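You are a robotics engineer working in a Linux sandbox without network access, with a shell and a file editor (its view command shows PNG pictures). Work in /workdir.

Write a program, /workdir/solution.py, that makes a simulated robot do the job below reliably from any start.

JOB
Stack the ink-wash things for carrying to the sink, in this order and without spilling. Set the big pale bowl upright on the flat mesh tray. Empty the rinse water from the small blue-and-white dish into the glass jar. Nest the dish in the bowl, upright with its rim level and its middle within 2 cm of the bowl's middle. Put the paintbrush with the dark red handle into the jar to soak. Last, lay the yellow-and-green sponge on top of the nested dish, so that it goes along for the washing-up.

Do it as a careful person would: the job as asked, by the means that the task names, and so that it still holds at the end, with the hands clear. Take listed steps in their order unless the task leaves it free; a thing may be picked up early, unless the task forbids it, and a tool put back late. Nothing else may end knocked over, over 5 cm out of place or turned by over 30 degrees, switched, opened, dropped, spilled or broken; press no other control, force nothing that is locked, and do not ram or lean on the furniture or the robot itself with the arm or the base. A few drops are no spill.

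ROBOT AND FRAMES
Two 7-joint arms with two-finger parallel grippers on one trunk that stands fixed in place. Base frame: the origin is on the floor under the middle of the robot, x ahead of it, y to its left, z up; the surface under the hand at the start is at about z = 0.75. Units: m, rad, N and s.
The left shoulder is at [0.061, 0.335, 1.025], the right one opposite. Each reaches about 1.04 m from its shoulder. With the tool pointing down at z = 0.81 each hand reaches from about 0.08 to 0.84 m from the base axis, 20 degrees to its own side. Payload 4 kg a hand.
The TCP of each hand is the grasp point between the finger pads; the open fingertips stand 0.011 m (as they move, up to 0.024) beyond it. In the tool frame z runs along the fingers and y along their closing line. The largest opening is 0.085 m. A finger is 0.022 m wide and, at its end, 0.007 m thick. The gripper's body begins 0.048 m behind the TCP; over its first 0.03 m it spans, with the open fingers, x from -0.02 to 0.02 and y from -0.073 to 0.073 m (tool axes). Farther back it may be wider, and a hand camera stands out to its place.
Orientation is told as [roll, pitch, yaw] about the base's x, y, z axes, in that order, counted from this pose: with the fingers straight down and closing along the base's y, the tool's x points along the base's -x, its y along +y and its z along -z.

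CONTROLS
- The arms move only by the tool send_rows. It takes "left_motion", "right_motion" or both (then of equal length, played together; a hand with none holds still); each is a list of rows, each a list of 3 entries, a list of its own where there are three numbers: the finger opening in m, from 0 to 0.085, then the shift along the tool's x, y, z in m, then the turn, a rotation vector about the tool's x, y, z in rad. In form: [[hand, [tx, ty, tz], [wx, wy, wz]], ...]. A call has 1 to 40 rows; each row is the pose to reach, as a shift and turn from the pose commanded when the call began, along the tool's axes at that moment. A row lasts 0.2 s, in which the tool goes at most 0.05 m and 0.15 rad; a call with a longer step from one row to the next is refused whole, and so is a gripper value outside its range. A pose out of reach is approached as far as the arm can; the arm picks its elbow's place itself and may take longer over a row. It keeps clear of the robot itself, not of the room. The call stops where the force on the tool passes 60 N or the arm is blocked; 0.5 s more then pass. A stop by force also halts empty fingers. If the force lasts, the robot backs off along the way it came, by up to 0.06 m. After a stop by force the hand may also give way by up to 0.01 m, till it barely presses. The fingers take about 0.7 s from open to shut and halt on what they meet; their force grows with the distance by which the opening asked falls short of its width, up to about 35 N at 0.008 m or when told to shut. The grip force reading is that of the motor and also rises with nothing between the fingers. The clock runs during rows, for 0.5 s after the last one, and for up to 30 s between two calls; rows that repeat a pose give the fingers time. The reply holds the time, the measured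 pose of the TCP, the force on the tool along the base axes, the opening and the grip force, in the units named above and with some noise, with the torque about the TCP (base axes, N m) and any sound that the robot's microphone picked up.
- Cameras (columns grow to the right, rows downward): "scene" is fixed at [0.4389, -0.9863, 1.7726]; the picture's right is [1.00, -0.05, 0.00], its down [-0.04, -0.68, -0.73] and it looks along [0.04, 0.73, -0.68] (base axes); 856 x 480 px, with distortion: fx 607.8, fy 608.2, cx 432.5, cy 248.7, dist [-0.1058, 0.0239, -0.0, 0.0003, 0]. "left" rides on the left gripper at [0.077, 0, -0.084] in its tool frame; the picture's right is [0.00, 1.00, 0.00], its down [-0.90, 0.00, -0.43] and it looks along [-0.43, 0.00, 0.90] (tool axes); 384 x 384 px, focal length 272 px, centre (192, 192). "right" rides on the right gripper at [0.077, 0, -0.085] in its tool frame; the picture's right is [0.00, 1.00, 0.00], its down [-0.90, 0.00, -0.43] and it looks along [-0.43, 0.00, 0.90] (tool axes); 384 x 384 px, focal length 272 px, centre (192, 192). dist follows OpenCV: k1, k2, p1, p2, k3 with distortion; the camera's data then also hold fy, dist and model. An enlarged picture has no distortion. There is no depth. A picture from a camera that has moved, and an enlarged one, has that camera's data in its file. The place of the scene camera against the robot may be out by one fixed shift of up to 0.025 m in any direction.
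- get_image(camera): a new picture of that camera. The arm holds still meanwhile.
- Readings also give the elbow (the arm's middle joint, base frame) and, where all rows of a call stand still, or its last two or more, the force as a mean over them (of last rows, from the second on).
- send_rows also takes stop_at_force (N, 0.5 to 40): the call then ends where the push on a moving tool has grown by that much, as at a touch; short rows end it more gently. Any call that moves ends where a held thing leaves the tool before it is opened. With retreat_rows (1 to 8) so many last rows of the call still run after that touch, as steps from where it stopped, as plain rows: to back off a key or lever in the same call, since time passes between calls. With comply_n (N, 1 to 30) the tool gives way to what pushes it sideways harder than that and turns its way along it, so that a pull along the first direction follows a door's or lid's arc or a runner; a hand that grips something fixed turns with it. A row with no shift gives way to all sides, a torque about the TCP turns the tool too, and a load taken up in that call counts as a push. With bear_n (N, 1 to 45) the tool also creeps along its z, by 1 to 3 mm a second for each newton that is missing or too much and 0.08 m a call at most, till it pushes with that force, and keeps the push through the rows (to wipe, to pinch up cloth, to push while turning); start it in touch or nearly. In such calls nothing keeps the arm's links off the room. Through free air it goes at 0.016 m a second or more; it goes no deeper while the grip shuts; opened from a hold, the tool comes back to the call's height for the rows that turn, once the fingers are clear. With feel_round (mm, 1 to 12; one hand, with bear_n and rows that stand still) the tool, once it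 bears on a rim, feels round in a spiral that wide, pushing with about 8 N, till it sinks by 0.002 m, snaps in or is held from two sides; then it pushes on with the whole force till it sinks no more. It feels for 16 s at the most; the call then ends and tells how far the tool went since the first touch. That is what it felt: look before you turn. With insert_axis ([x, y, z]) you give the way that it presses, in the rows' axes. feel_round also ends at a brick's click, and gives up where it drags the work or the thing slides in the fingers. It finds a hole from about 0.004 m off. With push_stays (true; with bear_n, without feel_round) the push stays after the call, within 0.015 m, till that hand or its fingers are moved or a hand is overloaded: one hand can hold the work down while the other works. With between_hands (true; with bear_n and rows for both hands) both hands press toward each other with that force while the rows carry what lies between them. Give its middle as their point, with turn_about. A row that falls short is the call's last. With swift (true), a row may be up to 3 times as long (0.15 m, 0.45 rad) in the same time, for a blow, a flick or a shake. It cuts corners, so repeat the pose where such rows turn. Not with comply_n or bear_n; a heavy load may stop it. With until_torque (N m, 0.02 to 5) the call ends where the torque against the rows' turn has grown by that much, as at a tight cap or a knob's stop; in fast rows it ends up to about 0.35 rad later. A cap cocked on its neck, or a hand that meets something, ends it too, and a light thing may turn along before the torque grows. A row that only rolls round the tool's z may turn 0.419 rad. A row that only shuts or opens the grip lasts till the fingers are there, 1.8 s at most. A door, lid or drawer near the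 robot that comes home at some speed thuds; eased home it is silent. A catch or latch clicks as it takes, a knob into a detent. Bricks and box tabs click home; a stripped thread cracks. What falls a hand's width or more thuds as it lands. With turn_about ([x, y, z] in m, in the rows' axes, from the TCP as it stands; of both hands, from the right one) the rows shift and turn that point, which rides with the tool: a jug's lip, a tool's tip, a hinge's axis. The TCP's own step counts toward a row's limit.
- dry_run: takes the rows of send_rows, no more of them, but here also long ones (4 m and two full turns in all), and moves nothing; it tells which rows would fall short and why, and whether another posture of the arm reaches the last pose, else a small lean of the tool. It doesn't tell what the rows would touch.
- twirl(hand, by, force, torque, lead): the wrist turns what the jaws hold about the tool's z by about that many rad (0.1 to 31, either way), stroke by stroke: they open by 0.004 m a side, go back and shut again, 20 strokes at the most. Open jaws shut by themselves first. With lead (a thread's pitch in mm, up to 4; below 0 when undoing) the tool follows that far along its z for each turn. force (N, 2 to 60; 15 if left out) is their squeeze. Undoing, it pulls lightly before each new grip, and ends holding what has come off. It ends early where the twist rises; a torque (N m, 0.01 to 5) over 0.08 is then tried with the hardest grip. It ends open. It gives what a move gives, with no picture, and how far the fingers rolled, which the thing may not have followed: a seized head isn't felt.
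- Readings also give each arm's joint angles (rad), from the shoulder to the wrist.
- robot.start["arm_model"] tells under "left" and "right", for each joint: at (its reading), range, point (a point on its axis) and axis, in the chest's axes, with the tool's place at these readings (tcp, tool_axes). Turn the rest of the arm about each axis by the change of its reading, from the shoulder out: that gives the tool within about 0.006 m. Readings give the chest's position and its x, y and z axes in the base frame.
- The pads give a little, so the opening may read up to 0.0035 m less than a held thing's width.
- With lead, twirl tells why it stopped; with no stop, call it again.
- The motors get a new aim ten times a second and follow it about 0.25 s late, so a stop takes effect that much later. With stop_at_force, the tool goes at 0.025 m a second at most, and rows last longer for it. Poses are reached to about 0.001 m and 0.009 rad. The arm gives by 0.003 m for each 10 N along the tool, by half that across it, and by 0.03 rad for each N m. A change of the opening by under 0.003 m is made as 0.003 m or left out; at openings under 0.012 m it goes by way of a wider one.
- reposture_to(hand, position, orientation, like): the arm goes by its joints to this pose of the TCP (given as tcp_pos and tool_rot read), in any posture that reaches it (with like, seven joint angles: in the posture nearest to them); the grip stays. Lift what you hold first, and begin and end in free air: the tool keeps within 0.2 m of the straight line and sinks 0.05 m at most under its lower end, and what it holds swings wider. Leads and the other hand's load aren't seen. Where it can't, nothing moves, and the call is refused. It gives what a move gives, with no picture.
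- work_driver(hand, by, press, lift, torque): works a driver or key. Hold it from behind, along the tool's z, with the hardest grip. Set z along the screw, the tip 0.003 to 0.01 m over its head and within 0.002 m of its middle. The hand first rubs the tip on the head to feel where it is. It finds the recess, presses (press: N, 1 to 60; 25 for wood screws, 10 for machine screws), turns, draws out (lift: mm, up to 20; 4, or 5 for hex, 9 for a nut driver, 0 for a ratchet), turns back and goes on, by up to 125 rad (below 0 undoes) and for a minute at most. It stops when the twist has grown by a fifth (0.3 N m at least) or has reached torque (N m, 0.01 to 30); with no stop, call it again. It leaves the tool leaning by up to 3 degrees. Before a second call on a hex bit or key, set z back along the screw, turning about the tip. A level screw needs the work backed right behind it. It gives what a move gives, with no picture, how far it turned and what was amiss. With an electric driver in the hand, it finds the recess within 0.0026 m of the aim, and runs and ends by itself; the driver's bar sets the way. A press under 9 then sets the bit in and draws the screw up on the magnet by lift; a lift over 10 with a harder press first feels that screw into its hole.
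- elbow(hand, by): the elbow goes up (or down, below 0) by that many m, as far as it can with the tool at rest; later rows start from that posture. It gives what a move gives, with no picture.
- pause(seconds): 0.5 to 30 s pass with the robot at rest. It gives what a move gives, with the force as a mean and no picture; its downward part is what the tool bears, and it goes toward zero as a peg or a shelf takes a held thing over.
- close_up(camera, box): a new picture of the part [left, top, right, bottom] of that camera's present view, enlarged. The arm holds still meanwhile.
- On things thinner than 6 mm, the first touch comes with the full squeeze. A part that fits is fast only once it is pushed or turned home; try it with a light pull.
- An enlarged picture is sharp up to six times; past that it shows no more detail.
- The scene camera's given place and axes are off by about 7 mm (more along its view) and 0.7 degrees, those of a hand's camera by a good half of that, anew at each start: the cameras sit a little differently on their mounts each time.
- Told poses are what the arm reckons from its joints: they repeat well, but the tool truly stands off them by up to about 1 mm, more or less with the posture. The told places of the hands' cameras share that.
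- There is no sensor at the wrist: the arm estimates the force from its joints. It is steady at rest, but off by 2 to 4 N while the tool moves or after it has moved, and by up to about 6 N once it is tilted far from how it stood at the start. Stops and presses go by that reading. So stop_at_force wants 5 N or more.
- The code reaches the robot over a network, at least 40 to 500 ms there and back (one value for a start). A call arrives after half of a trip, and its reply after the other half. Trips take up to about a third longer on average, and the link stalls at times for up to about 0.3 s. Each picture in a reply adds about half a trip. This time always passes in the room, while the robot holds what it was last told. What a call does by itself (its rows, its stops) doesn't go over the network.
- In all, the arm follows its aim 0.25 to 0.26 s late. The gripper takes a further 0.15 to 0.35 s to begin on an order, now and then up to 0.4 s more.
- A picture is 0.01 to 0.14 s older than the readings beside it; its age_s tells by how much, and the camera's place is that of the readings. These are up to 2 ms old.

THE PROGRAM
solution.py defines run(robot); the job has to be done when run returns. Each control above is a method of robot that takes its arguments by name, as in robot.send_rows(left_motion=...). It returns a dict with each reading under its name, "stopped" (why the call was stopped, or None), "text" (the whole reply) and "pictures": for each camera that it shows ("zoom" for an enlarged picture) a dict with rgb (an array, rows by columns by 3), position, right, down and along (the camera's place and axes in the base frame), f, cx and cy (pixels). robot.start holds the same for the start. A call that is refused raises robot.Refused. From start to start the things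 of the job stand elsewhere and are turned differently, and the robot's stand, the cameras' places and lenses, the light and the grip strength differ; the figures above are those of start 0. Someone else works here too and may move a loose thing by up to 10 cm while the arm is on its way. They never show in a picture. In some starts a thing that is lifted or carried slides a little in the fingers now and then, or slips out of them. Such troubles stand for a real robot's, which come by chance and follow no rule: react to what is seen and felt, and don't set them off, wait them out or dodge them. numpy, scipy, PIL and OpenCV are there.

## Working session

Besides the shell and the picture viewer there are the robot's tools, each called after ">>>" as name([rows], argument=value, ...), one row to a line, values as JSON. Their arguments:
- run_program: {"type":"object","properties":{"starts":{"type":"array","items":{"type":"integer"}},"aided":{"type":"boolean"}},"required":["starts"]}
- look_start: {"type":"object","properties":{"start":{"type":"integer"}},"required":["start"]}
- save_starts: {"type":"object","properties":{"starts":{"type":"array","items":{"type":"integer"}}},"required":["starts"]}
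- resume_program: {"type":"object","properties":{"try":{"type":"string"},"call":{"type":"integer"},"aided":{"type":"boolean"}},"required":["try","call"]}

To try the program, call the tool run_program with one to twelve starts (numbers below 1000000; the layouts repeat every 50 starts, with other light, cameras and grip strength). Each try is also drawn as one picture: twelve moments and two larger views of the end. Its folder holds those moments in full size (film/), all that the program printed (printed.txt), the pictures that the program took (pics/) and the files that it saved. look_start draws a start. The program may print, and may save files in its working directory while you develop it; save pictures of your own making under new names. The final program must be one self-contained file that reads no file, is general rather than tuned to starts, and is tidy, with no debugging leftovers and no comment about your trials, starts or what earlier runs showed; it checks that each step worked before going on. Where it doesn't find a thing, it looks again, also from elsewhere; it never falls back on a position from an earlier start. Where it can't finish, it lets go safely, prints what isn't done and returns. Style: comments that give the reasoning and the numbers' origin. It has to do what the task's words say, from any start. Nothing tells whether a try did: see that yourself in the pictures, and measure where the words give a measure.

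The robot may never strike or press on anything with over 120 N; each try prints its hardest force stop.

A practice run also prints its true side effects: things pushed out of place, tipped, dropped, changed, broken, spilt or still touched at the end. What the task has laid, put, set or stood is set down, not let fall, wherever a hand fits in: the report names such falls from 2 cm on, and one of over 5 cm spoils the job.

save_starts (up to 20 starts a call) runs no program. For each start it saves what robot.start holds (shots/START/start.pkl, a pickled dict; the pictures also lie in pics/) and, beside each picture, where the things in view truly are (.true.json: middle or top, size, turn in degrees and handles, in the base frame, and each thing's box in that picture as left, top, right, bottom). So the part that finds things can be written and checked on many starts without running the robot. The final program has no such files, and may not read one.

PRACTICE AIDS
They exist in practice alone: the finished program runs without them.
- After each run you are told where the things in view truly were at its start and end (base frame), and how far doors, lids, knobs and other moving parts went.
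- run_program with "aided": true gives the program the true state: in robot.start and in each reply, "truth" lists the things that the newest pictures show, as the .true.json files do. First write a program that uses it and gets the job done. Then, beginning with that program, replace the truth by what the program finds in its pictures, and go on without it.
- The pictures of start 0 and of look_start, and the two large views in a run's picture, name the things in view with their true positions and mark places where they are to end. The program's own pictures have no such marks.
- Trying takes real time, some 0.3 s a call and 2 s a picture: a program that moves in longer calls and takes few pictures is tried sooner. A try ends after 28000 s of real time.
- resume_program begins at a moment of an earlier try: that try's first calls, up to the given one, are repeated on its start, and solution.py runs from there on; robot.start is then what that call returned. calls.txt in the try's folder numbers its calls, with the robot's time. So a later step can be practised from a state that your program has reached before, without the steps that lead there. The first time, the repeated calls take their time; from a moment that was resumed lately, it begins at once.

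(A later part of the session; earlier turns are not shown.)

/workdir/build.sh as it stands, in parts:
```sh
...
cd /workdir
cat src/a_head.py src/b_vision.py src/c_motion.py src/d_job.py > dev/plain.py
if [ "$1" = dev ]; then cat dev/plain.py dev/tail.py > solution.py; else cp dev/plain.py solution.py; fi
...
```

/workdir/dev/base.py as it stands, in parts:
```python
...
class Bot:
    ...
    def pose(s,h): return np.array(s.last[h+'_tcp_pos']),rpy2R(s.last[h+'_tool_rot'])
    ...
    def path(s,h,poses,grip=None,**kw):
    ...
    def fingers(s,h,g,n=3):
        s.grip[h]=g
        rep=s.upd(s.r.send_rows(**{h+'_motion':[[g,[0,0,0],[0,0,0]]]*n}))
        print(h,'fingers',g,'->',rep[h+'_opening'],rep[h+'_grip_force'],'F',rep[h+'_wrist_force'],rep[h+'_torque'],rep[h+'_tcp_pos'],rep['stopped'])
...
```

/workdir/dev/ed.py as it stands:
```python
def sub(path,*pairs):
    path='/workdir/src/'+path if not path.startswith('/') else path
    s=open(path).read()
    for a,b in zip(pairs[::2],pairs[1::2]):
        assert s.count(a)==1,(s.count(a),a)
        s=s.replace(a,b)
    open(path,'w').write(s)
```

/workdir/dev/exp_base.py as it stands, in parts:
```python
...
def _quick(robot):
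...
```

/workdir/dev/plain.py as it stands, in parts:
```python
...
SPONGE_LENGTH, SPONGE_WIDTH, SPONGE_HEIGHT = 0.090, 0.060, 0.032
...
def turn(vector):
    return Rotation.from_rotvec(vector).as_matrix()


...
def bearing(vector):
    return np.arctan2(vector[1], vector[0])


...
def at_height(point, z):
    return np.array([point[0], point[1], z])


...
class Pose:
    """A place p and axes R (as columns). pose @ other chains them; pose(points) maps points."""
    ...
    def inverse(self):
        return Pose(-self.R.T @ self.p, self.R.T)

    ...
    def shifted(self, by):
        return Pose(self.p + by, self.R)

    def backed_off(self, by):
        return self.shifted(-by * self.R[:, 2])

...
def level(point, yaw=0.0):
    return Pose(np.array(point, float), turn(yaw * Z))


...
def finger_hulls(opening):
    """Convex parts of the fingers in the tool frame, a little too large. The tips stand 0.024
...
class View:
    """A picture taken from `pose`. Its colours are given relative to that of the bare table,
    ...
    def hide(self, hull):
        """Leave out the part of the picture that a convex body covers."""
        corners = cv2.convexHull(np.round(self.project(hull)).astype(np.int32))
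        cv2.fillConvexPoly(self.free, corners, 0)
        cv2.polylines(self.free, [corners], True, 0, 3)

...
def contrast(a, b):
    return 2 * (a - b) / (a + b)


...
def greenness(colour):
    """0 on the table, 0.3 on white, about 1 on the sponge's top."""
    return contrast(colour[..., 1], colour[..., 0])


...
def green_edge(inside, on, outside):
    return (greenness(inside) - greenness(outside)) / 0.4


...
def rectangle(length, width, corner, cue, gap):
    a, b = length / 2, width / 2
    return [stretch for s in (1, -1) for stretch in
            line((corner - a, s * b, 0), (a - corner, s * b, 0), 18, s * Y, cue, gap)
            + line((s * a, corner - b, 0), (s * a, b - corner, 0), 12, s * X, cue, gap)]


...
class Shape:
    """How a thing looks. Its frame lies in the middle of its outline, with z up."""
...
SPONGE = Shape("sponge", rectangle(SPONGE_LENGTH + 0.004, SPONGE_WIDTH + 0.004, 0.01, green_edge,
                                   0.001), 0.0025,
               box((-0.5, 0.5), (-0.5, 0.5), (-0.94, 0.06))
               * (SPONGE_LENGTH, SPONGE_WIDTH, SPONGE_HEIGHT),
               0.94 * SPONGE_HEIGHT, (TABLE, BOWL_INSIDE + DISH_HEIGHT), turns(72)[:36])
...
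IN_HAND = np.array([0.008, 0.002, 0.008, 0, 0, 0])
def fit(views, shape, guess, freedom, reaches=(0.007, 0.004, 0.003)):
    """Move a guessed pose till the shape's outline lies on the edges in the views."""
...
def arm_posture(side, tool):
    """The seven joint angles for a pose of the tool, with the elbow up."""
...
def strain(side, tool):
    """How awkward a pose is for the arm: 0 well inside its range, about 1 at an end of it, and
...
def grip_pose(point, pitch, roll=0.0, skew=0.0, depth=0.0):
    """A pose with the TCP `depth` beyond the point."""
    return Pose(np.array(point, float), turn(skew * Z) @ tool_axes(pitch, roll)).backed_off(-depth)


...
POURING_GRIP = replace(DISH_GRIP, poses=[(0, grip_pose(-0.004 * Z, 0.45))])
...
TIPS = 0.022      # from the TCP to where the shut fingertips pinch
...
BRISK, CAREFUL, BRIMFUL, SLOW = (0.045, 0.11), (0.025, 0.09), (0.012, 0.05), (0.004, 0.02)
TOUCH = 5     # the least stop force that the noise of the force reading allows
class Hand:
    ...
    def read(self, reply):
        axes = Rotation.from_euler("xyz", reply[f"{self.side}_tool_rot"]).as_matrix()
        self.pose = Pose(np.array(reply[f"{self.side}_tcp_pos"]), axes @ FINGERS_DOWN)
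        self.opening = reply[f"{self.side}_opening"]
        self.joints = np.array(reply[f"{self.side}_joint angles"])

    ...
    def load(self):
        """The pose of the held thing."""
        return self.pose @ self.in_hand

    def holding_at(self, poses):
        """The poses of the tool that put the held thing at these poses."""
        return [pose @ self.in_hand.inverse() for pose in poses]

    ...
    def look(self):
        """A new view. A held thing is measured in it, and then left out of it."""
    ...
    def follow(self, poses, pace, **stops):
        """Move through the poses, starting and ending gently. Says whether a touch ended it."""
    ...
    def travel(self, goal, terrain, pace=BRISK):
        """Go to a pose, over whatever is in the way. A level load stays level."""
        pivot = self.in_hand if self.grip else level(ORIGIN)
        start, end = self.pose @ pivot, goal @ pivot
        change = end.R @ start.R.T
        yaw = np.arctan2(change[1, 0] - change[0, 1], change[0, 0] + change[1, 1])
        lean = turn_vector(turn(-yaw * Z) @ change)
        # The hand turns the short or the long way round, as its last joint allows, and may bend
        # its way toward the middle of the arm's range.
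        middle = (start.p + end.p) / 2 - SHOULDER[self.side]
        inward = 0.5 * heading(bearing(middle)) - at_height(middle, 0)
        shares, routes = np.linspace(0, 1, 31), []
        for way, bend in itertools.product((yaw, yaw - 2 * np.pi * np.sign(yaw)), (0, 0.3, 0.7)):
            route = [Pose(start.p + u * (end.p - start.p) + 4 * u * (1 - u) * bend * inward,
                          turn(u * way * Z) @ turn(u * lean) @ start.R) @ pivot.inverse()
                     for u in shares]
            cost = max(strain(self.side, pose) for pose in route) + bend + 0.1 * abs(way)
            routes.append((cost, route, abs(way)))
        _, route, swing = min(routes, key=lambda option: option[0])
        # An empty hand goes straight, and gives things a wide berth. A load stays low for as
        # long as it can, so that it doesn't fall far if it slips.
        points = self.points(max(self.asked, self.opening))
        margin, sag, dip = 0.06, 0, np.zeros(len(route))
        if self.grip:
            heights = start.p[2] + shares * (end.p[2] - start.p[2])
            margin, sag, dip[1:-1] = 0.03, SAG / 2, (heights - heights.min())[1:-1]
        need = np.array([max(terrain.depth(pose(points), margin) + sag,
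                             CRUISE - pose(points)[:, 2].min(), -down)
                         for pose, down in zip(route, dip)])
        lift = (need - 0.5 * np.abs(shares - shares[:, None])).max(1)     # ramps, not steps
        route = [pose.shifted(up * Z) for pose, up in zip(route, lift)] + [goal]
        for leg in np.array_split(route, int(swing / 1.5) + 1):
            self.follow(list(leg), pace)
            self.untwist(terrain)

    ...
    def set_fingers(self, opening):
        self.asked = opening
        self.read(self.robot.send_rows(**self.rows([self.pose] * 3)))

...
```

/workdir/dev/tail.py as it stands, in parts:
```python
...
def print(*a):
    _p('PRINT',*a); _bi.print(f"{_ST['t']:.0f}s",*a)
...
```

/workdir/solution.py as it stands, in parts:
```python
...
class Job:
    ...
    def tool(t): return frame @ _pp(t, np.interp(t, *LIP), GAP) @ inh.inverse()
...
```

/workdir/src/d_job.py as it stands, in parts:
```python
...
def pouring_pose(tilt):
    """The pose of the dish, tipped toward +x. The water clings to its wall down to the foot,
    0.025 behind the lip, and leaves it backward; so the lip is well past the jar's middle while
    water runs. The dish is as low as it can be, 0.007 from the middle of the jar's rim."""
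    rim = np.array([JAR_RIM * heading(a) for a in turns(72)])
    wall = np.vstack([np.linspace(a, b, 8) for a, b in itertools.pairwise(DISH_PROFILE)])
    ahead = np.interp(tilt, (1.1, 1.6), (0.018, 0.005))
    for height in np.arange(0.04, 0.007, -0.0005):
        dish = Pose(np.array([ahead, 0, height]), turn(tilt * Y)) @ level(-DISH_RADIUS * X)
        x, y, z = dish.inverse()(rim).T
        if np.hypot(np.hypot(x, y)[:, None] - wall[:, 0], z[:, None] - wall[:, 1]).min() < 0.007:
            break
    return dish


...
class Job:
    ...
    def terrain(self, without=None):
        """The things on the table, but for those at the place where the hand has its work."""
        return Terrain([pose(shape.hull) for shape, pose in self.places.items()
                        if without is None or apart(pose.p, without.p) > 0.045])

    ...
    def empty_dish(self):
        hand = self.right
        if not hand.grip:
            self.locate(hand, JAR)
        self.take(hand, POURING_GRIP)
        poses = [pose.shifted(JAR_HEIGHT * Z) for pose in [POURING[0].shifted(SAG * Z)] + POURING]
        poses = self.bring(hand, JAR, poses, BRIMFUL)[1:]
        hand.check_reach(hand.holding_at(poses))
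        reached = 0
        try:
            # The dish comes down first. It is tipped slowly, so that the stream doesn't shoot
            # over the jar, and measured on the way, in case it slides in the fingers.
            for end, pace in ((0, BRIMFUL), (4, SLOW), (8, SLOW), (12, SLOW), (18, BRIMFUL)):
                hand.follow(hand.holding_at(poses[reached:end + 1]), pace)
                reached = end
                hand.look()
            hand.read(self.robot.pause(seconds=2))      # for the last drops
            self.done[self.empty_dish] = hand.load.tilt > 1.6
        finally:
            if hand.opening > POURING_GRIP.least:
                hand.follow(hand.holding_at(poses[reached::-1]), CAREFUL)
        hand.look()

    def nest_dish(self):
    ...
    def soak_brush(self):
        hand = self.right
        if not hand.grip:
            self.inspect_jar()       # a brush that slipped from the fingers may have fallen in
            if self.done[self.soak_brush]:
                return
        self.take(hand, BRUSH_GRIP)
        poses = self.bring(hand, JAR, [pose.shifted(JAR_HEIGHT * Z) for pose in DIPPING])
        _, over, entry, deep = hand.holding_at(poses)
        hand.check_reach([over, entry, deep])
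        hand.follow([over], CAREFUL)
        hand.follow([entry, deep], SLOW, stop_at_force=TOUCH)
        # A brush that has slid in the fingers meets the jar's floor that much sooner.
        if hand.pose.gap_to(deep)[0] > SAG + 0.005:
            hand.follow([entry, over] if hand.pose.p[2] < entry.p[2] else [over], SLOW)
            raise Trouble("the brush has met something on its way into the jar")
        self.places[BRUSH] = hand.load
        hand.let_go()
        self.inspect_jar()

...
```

View /workdir/dev/m1.png

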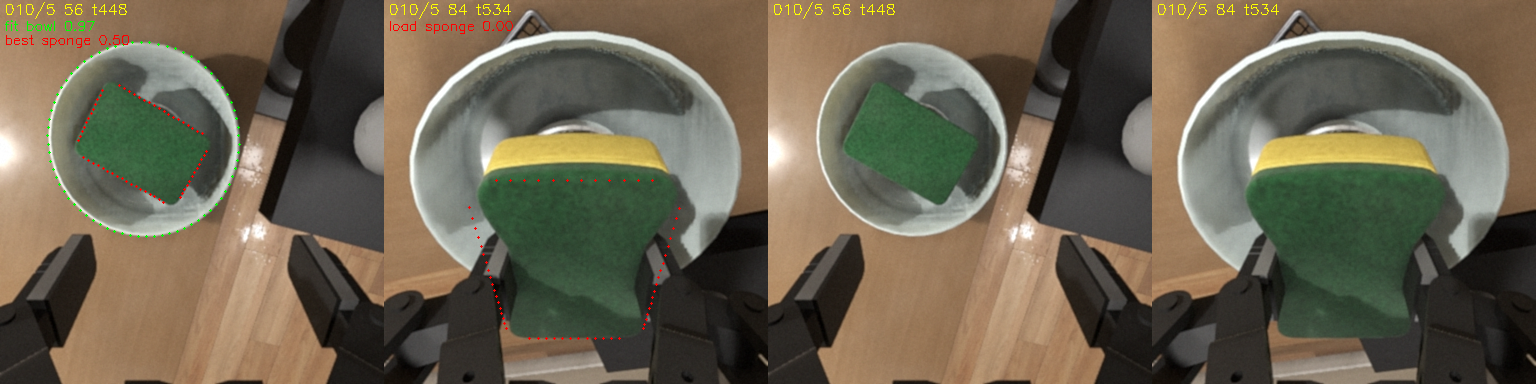

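```bash
cd /workdir && cat > dev/t10.py <<'EOF'
import sys,pickle,glob,re; sys.path.insert(0,'dev')
import plain as P_
from plain import *
np.set_printoptions(precision=2,suppress=True,linewidth=200)
data=[]
for r in sorted(glob.glob('runs/010_start*')+glob.glob('runs/007_start*')):
    L=pickle.load(open(r+'/log.pkl','rb')); n={}
    for i,e in enumerate(L):
        for f in e['fits']:
            if f[1]=='sponge' and f[0] in('fit','load','confirm') and 'sponge' in e['truth']:
                c=np.array(e['truth']['sponge']['centre'])
                if np.linalg.norm(c-f[3])>0.03: continue
                k=f[0]+('B' if f[0]=='fit' and f[3][2]>0.82 else ''); n[k]=n.get(k,0)+1
                if n[k]<=(1 if k!='load' else 4): data.append((k,e,Pose(f[3],f[4]),c))
def view(e):
    p,R,tc=e['view']; v=View(e['pic'],Pose(p,R),tc); v.free=np.unpackbits(e['free']).reshape(384,384); return v
def g2(c): return contrast(c[...,1],c[...,0])+np.minimum(contrast(c[...,1],c[...,2]),0)
for name,g,gap,grow,sc in (('old',greenness,0.001,0.004,0.4),('new',g2,0.0015,0.004,0.35),('new',g2,0.0015,0.002,0.35)):
    sh=Shape('sponge',rectangle(SPONGE_LENGTH+grow,SPONGE_WIDTH+grow,0.01,lambda i,o,u:(g(i)-g(u))/sc,gap),0.0025,SPONGE.hull,SPONGE.height)
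    res={}
    for k,e,p,c in data:
        v=view(e); p=level(c+0.014*Z,bearing(p.R[:,0]))
        if k=='load':
            v.free[:]=1
            for h in finger_hulls(e['opening']): v.hide(Pose(*e['tool'])(h))
            s=fit([v],sh,p,IN_HAND,(0.005,0.003)); w=fit([v],sh,p.shifted(0.032*Z),IN_HAND,(0.005,0.003))
            res.setdefault('wrong',[]).append((w.match,0,0,0))
        else: s=fit([v],sh,p,np.array([.02,.02,.02,0,0,.3]))
        res.setdefault(k,[]).append((s.match,*(1000*p.inverse()(s.pose.p))))
    print(name,gap,grow)
    for k,a in res.items(): a=np.array(a); print('  ',k,len(a),'match',np.percentile(a[:,0],(0,10,50,100)),'bias',a[:,1:].mean(0),'sd',a[:,1:].std(0))
EOF
python dev/t10.py
```

```text
old 0.001 0.004
   fit 20 match [0.79 0.84 0.86 0.9 ] bias [-0.62 -0.33 -0.21] sd [0.98 1.11 0.9 ]
   confirm 20 match [0.93 0.99 1.   1.  ] bias [ 0.58 -0.25  0.33] sd [0.76 0.51 0.73]
   wrong 72 match [0.02 0.04 0.49 0.73] bias [0. 0. 0.] sd [0. 0. 0.]
   load 72 match [0.44 0.52 0.85 1.  ] bias [ 2.19 -0.11 -0.68] sd [1.33 0.73 2.19]
   fitB 16 match [0.49 0.55 0.59 0.64] bias [-0.39  0.54 -0.18] sd [0.99 0.86 0.99]
new 0.0015 0.004
   fit 20 match [1. 1. 1. 1.] bias [-0.54 -0.3   0.67] sd [0.96 1.07 0.87]
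   confirm 20 match [0.99 1.   1.   1.  ] bias [ 0.65 -0.26  0.57] sd [0.78 0.51 0.72]
   wrong 72 match [0.02 0.04 0.5  0.76] bias [0. 0. 0.] sd [0. 0. 0.]
   load 72 match [0.58 0.72 0.93 1.  ] bias [ 2.74 -0.05  0.43] sd [2.02 1.21 2.69]
   fitB 16 match [1. 1. 1. 1.] bias [-0.42  0.47  1.6 ] sd [1.03 0.84 1.  ]
new 0.0015 0.002
   fit 20 match [1. 1. 1. 1.] bias [-0.02 -0.24  6.43] sd [1.01 1.24 0.89]
   confirm 20 match [0.99 1.   1.   1.  ] bias [ 1.66 -0.28  4.2 ] sd [1.08 0.61 0.72]
   wrong 72 match [0.01 0.03 0.54 0.68] bias [0. 0. 0.] sd [0. 0. 0.]
   load 72 match [0.57 0.7  0.96 1.  ] bias [ 4.1  -0.18  2.45] sd [2.19 0.87 2.15]
   fitB 16 match [1. 1. 1. 1.] bias [-0.49  0.29  7.14] sd [1.29 1.14 1.  ]
```

```bash
cd /workdir && cat > dev/p6.py <<'EOF'
from ed import sub
sub('b_vision.py',
'''    """0 on the table, 0.3 on white, about 1 on the sponge's top."""
    return contrast(colour[..., 1], colour[..., 0])
''','''    """About 0 on brown, yellow, white and blue-grey, 0.6 on the sponge's top."""
    red, green, blue = np.moveaxis(colour, -1, 0)
    return contrast(green, red) + np.minimum(contrast(green, blue), 0)
''',
"(greenness(inside) - greenness(outside)) / 0.4","(greenness(inside) - greenness(outside)) / 0.35",
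"                                   0.001), 0.0025,","                                   0.0015), 0.0025,")
sub('c_motion.py',
'''        # The hand turns the short or the long way round, as its last joint allows, and may bend
        # its way toward the middle of the arm's range.
''','''        # The hand turns the short or the long way round, as its last joint allows; it may turn
        # early or late, and bend its way toward the middle of the arm's range.
''',
'''        for way, bend in itertools.product((yaw, yaw - 2 * np.pi * np.sign(yaw)), (0, 0.3, 0.7)):
            route = [Pose(start.p + u * (end.p - start.p) + 4 * u * (1 - u) * bend * inward,
                          turn(u * way * Z) @ turn(u * lean) @ start.R) @ pivot.inverse()
                     for u in shares]
            cost = max(strain(self.side, pose) for pose in route) + bend + 0.1 * abs(way)
            routes.append((cost, route, abs(way)))
''','''        ways = yaw, yaw - 2 * np.pi * np.sign(yaw)
        for way, haste, bend in itertools.product(ways, (0, -1, 1), (0, 0.3, 0.7)):
            cost = 0.1 * abs(way) + 0.2 * abs(haste) + bend
            if all(cost < other[0] for other in routes):
                route = [Pose(start.p + u * (end.p - start.p) + 4 * u * (1 - u) * bend * inward,
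                              turn(v * way * Z) @ turn(v * lean) @ start.R) @ pivot.inverse()
                         for u, v in zip(shares, shares + haste * shares * (1 - shares))]
                rolls = [self.joints[6]] + [arm_posture(self.side, pose)[6] for pose in route]
                cost += 100 * (abs(np.unwrap(rolls)[-1]) > np.pi)
                routes.append((cost + max(strain(self.side, pose) for pose in route), route, way))
''',
"int(swing / 1.5) + 1","int(abs(swing) / 1.5) + 1")
sub('d_job.py',
'''    """The pose of the dish, tipped toward +x. The water clings to its wall down to the foot,
    0.025 behind the lip, and leaves it backward; so the lip is well past the jar's middle while
    water runs. The dish is as low as it can be, 0.007 from the middle of the jar's rim."""''',
'''    """The pose of the dish, tipped toward +x. Some water clings to its wall down to the foot,
    0.025 behind the lip; so the lip is 0.01 past the jar's middle while water runs. The dish is
    as low as it can be, 0.007 from the middle of the jar's rim."""''',
"(1.1, 1.6), (0.018, 0.005))","(1.1, 1.6), (0.01, 0.004))",
'''        reached = 0
        try:
            # The dish comes down first. It is tipped slowly, so that the stream doesn't shoot
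            # over the jar, and measured on the way, in case it slides in the fingers.
            for end, pace in ((0, BRIMFUL), (4, SLOW), (8, SLOW), (12, SLOW), (18, BRIMFUL)):
                hand.follow(hand.holding_at(poses[reached:end + 1]), pace)
                reached = end
                hand.look()
            hand.read(self.robot.pause(seconds=2))      # for the last drops
            self.done[self.empty_dish] = hand.load.tilt > 1.6
        finally:
            if hand.opening > POURING_GRIP.least:
                hand.follow(hand.holding_at(poses[reached::-1]), CAREFUL)
        hand.look()
''','''        hand.follow(hand.holding_at(poses[:1]), BRIMFUL)
        hand.look()
        try:
            # A trickle would creep along the dish's underside and miss the jar. So the dish is
            # tipped in one go, at 0.5 rad a second, and then held for the last drops.
            hand.follow(hand.holding_at(poses), (CAREFUL[0], 0.11))
            hand.read(self.robot.pause(seconds=3))
            hand.look()
            self.done[self.empty_dish] = hand.load.tilt > 1.6
        finally:
            if hand.opening > POURING_GRIP.least:
                back = [pose for pose in poses[::-1] if pose.tilt < hand.load.tilt]
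                hand.follow(hand.holding_at(back or poses[:1]), CAREFUL)
        hand.look()
''',
"hand.follow([entry, deep], SLOW, stop_at_force=TOUCH)","hand.follow([entry, deep], SLOW, stop_at_force=TOUCH + 3)")
EOF
cd dev && python p6.py && cd .. && ./build.sh && cat > dev/exp_pinch.py <<'EOF'

def run(robot):
    job, hand = _quick(robot)
    def truth():
        t = [t for t in robot.get_image(camera='right')['truth'] if t['name'] == 'wash brush' and 'centre' in t][0]
        return level(at_height(t['centre'], 0.754), np.radians(t['yaw']))
    t = [t for t in robot.start['truth'] if t['name'] == 'wash brush' and 'centre' in t][0]
    place = level(at_height(t['centre'], 0.754), np.radians(t['yaw']))
    for pitch, roll, skew, press in CASES:
        best = min((max(strain('right', place @ grip_pose(-0.04 * X, sp * pitch, sr * roll, sk * skew, -TIPS)), 0) + 0.3 * (sp < 0), sp, sr, sk) for sp in (1, -1) for sr in (1, -1) for sk in (1, -1))
        _, sp, sr, sk = best
        pose = grip_pose(-0.04 * X, sp * pitch, sr * roll, sk * skew, -TIPS)
        hand.asked = 0.04 if skew else 0.03
        hand.travel((place @ pose).backed_off(0.05), job.terrain())
        place = truth(); tool = place @ pose
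        hand.follow([tool.backed_off(0.006)], SLOW, stop_at_force=TOUCH)
        hand.set_fingers(0.014)
        hand.follow([hand.pose.shifted(-0.012 * Z)], SLOW, stop_at_force=TOUCH)
        hand.follow([hand.pose.shifted(-press * Z)], SLOW)
        z = hand.pose.p[2]; hand.set_fingers(0.0); o = hand.opening; low = hand.pose
        hand.follow([low.shifted(0.03 * Z)], BRIMFUL)
        t = [t for t in robot.get_image(camera='right')['truth'] if t['name'] == 'wash brush' and 'centre' in t][0]
        print(sp * pitch, sr * roll, sk * skew, press, 'z', round(z, 4), 'op', o, hand.opening, 'brush z', t['centre'][2], 'turned', round(t['yaw'] - np.degrees(bearing(place.R[:, 0]))))
        hand.follow([low], SLOW); hand.set_fingers(0.03); hand.follow([low.backed_off(0.05)], CAREFUL)
        place = truth()
CASES = [(0, r, 0, 0.0015) for r in (0.25, 0.32, 0.4)] + [(0, r, 0, 0.004) for r in (0.4, 0.47)] + [(0.25, r, 0, 0.0015) for r in (0.15, 0.25, 0.32)] + [(0.45, r, 0, 0.0015) for r in (0, 0.1, 0.2)] + [(0.55, 0, 0, 0.0015), (0.45, 0.28, 0, 0.004), (0.5, 0, 0.5, 0.0015), (0.5, 0, 0.9, 0.0015)]
EOF
cat dev/plain.py dev/exp_base.py dev/exp_pinch.py > solution.py
```

```text
1336 solution.py
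```

>>> run_program(starts=[11], aided=true)

```text
start 11: the program crashed; ended at 326 s after 180 calls; force stops 0; side effects: none; picture: runs/024_start11/film.png
truly, at the start (base frame, m): water bowl middle [0.385, 0.099, 0.775], turned -102.0 degrees; mesh tray middle [0.374, 0.393, 0.758], turned 87.0 degrees; ink dish middle [0.383, -0.277, 0.763], turned 142.0 degrees; water jar middle [0.447, -0.099, 0.797], turned -70.0 degrees; water bowl top [0.385, 0.099, 0.754], turned -102.0 degrees; wash brush middle [0.583, -0.239, 0.754], turned 77.0 degrees; sponge middle [0.776, -0.334, 0.766]
truly, at the end (base frame, m): water bowl middle [0.385, 0.099, 0.775], turned -102.0 degrees; mesh tray middle [0.374, 0.393, 0.758], turned 87.0 degrees; ink dish middle [0.383, -0.277, 0.763], turned 142.0 degrees; water jar middle [0.447, -0.099, 0.797], turned -70.0 degrees; water bowl top [0.385, 0.099, 0.754], turned -102.0 degrees; wash brush middle [0.587, -0.237, 0.754], turned 86.0 degrees; sponge middle [0.776, -0.334, 0.766]; wash card middle [0.665, -0.12, 0.751], turned -88.0 degrees; mixing tile middle [0.778, -0.115, 0.753], turned -93.0 degrees; list card middle [0.655, 0.035, 0.751], turned -95.0 degrees; rubber stamp middle [0.79, -0.56, 0.839], turned -84.0 degrees; ruler middle [0.858, -0.04, 0.751], turned -91.0 degrees; swatch card middle [0.775, 0.055, 0.751], turned -86.0 degrees; flower page middle [0.732, 0.323, 0.764], turned to -0.0 degrees (shut 0.0, open 184.0); sketchbook middle [0.726, 0.322, 0.761], turned -124.0 degrees; sketchbook cover middle [0.73, 0.319, 0.751], turned to -0.0 degrees (shut 0.0, open 90.0)
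truly, parts that move: flower page turns from 0 (shut) to 184 (open) degrees: -0 at the start, -0 to -0 on the way, -0 at the end; sketchbook cover turns from 0 (shut) to 90 (open) degrees: -0 at the start, -0 to -0 on the way, -0 at the end
0 0.25 0 0.0015 z 0.7764 op 0.008 0.008 brush z 0.783 turned 0
0 0.32 0 0.0015 z 0.7768 op 0.0 0.0 brush z 0.754 turned -1
0 0.4 0 0.0015 z 0.7767 op 0.0 0.0 brush z 0.754 turned 0
0 0.4 0 0.004 z 0.7758 op 0.0 0.0 brush z 0.754 turned 0
0 0.47 0 0.004 z 0.7758 op 0.0 0.0 brush z 0.754 turned 0
0.25 0.15 0 0.0015 z 0.7776 op 0.008 0.008 brush z 0.784 turned 1
0.25 0.25 0 0.0015 z 0.778 op 0.008 0.008 brush z 0.783 turned 1
0.25 0.32 0 0.0015 z 0.7785 op 0.008 0.008 brush z 0.784 turned 0
0.45 0 0 0.0015 z 0.7766 op 0.008 0.008 brush z 0.783 turned 0
0.45 0.1 0 0.0015 z 0.7777 op 0.008 0.008 brush z 0.783 turned 1
0.45 0.2 0 0.0015 z 0.7783 op 0.008 0.008 brush z 0.783 turned 0
0.55 0 0 0.0015 z 0.7765 op 0.008 0.008 brush z 0.782 turned 0
0.45 0.28 0 0.004 z 0.7783 op 0.008 0.008 brush z 0.781 turned 2
Traceback (most recent call last):
  File "solution.py", line 1385, in run
    hand.follow([low.shifted(0.03 * Z)], BRIMFUL)
    ~~~~~~~~~~~^^^^^^^^^^^^^^^^^^^^^^^^^^^^^^^^^^
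  File "solution.py", line 839, in follow
    require(stops, f"the {self.side} hand was stopped: {reply['stopped']}")
    ~~~~~~~^^^^^^^^^^^^^^^^^^^^^^^^^^^^^^^^^^^^^^^^^^^^^^^^^^^^^^^^^^^^^^^^
  File "solution.py", line 57, in require
    raise Trouble(complaint)
<run_path>.Trouble: the right hand was stopped: stopped in row 5 (right hand): the held thing left the tool; the commanded pose is now the measured one
```

```bash
cd /workdir && python dev/ov.py 3 1.3 010_start7 -42 -43 -44; python - <<'EOF'
import json,glob,numpy as np
for s in range(20):
    f=glob.glob(f'/workdir/shots/{s}/pics/*scene*.true.json')+glob.glob(f'/workdir/shots/{s}/*scene*.true.json')
    if not f: continue
    J=json.load(open(f[0])); J=J if isinstance(J,list) else J.get('things',J)
    for t in J:
        if t['name']=='wash brush' and 'centre' in t:
            c=np.array(t['centre'][:2]); a=np.radians(t['yaw']); r=c-0.04*np.array([np.cos(a),np.sin(a)])-(0.06,-0.33)
            print(s,'%.2f/%.0f'%(np.hypot(*r),np.degrees(np.arccos(abs(np.cos(a-np.arctan2(r[1],r[0])))))),end='; ')
EOF
```

```text
0 0.53/75; 1 0.62/9; 2 0.73/56; 3 0.53/54; 4 0.44/67; 5 0.42/84; 6 0.60/75; 7 0.87/76; 8 0.61/62; 9 0.59/10; 10 0.67/88; 11 0.52/71; 12 0.64/8; 13 0.47/84; 14 0.57/11; 15 0.44/90; 16 0.71/16; 17 0.56/76; 18 0.50/38; 19 0.40/69; 
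```

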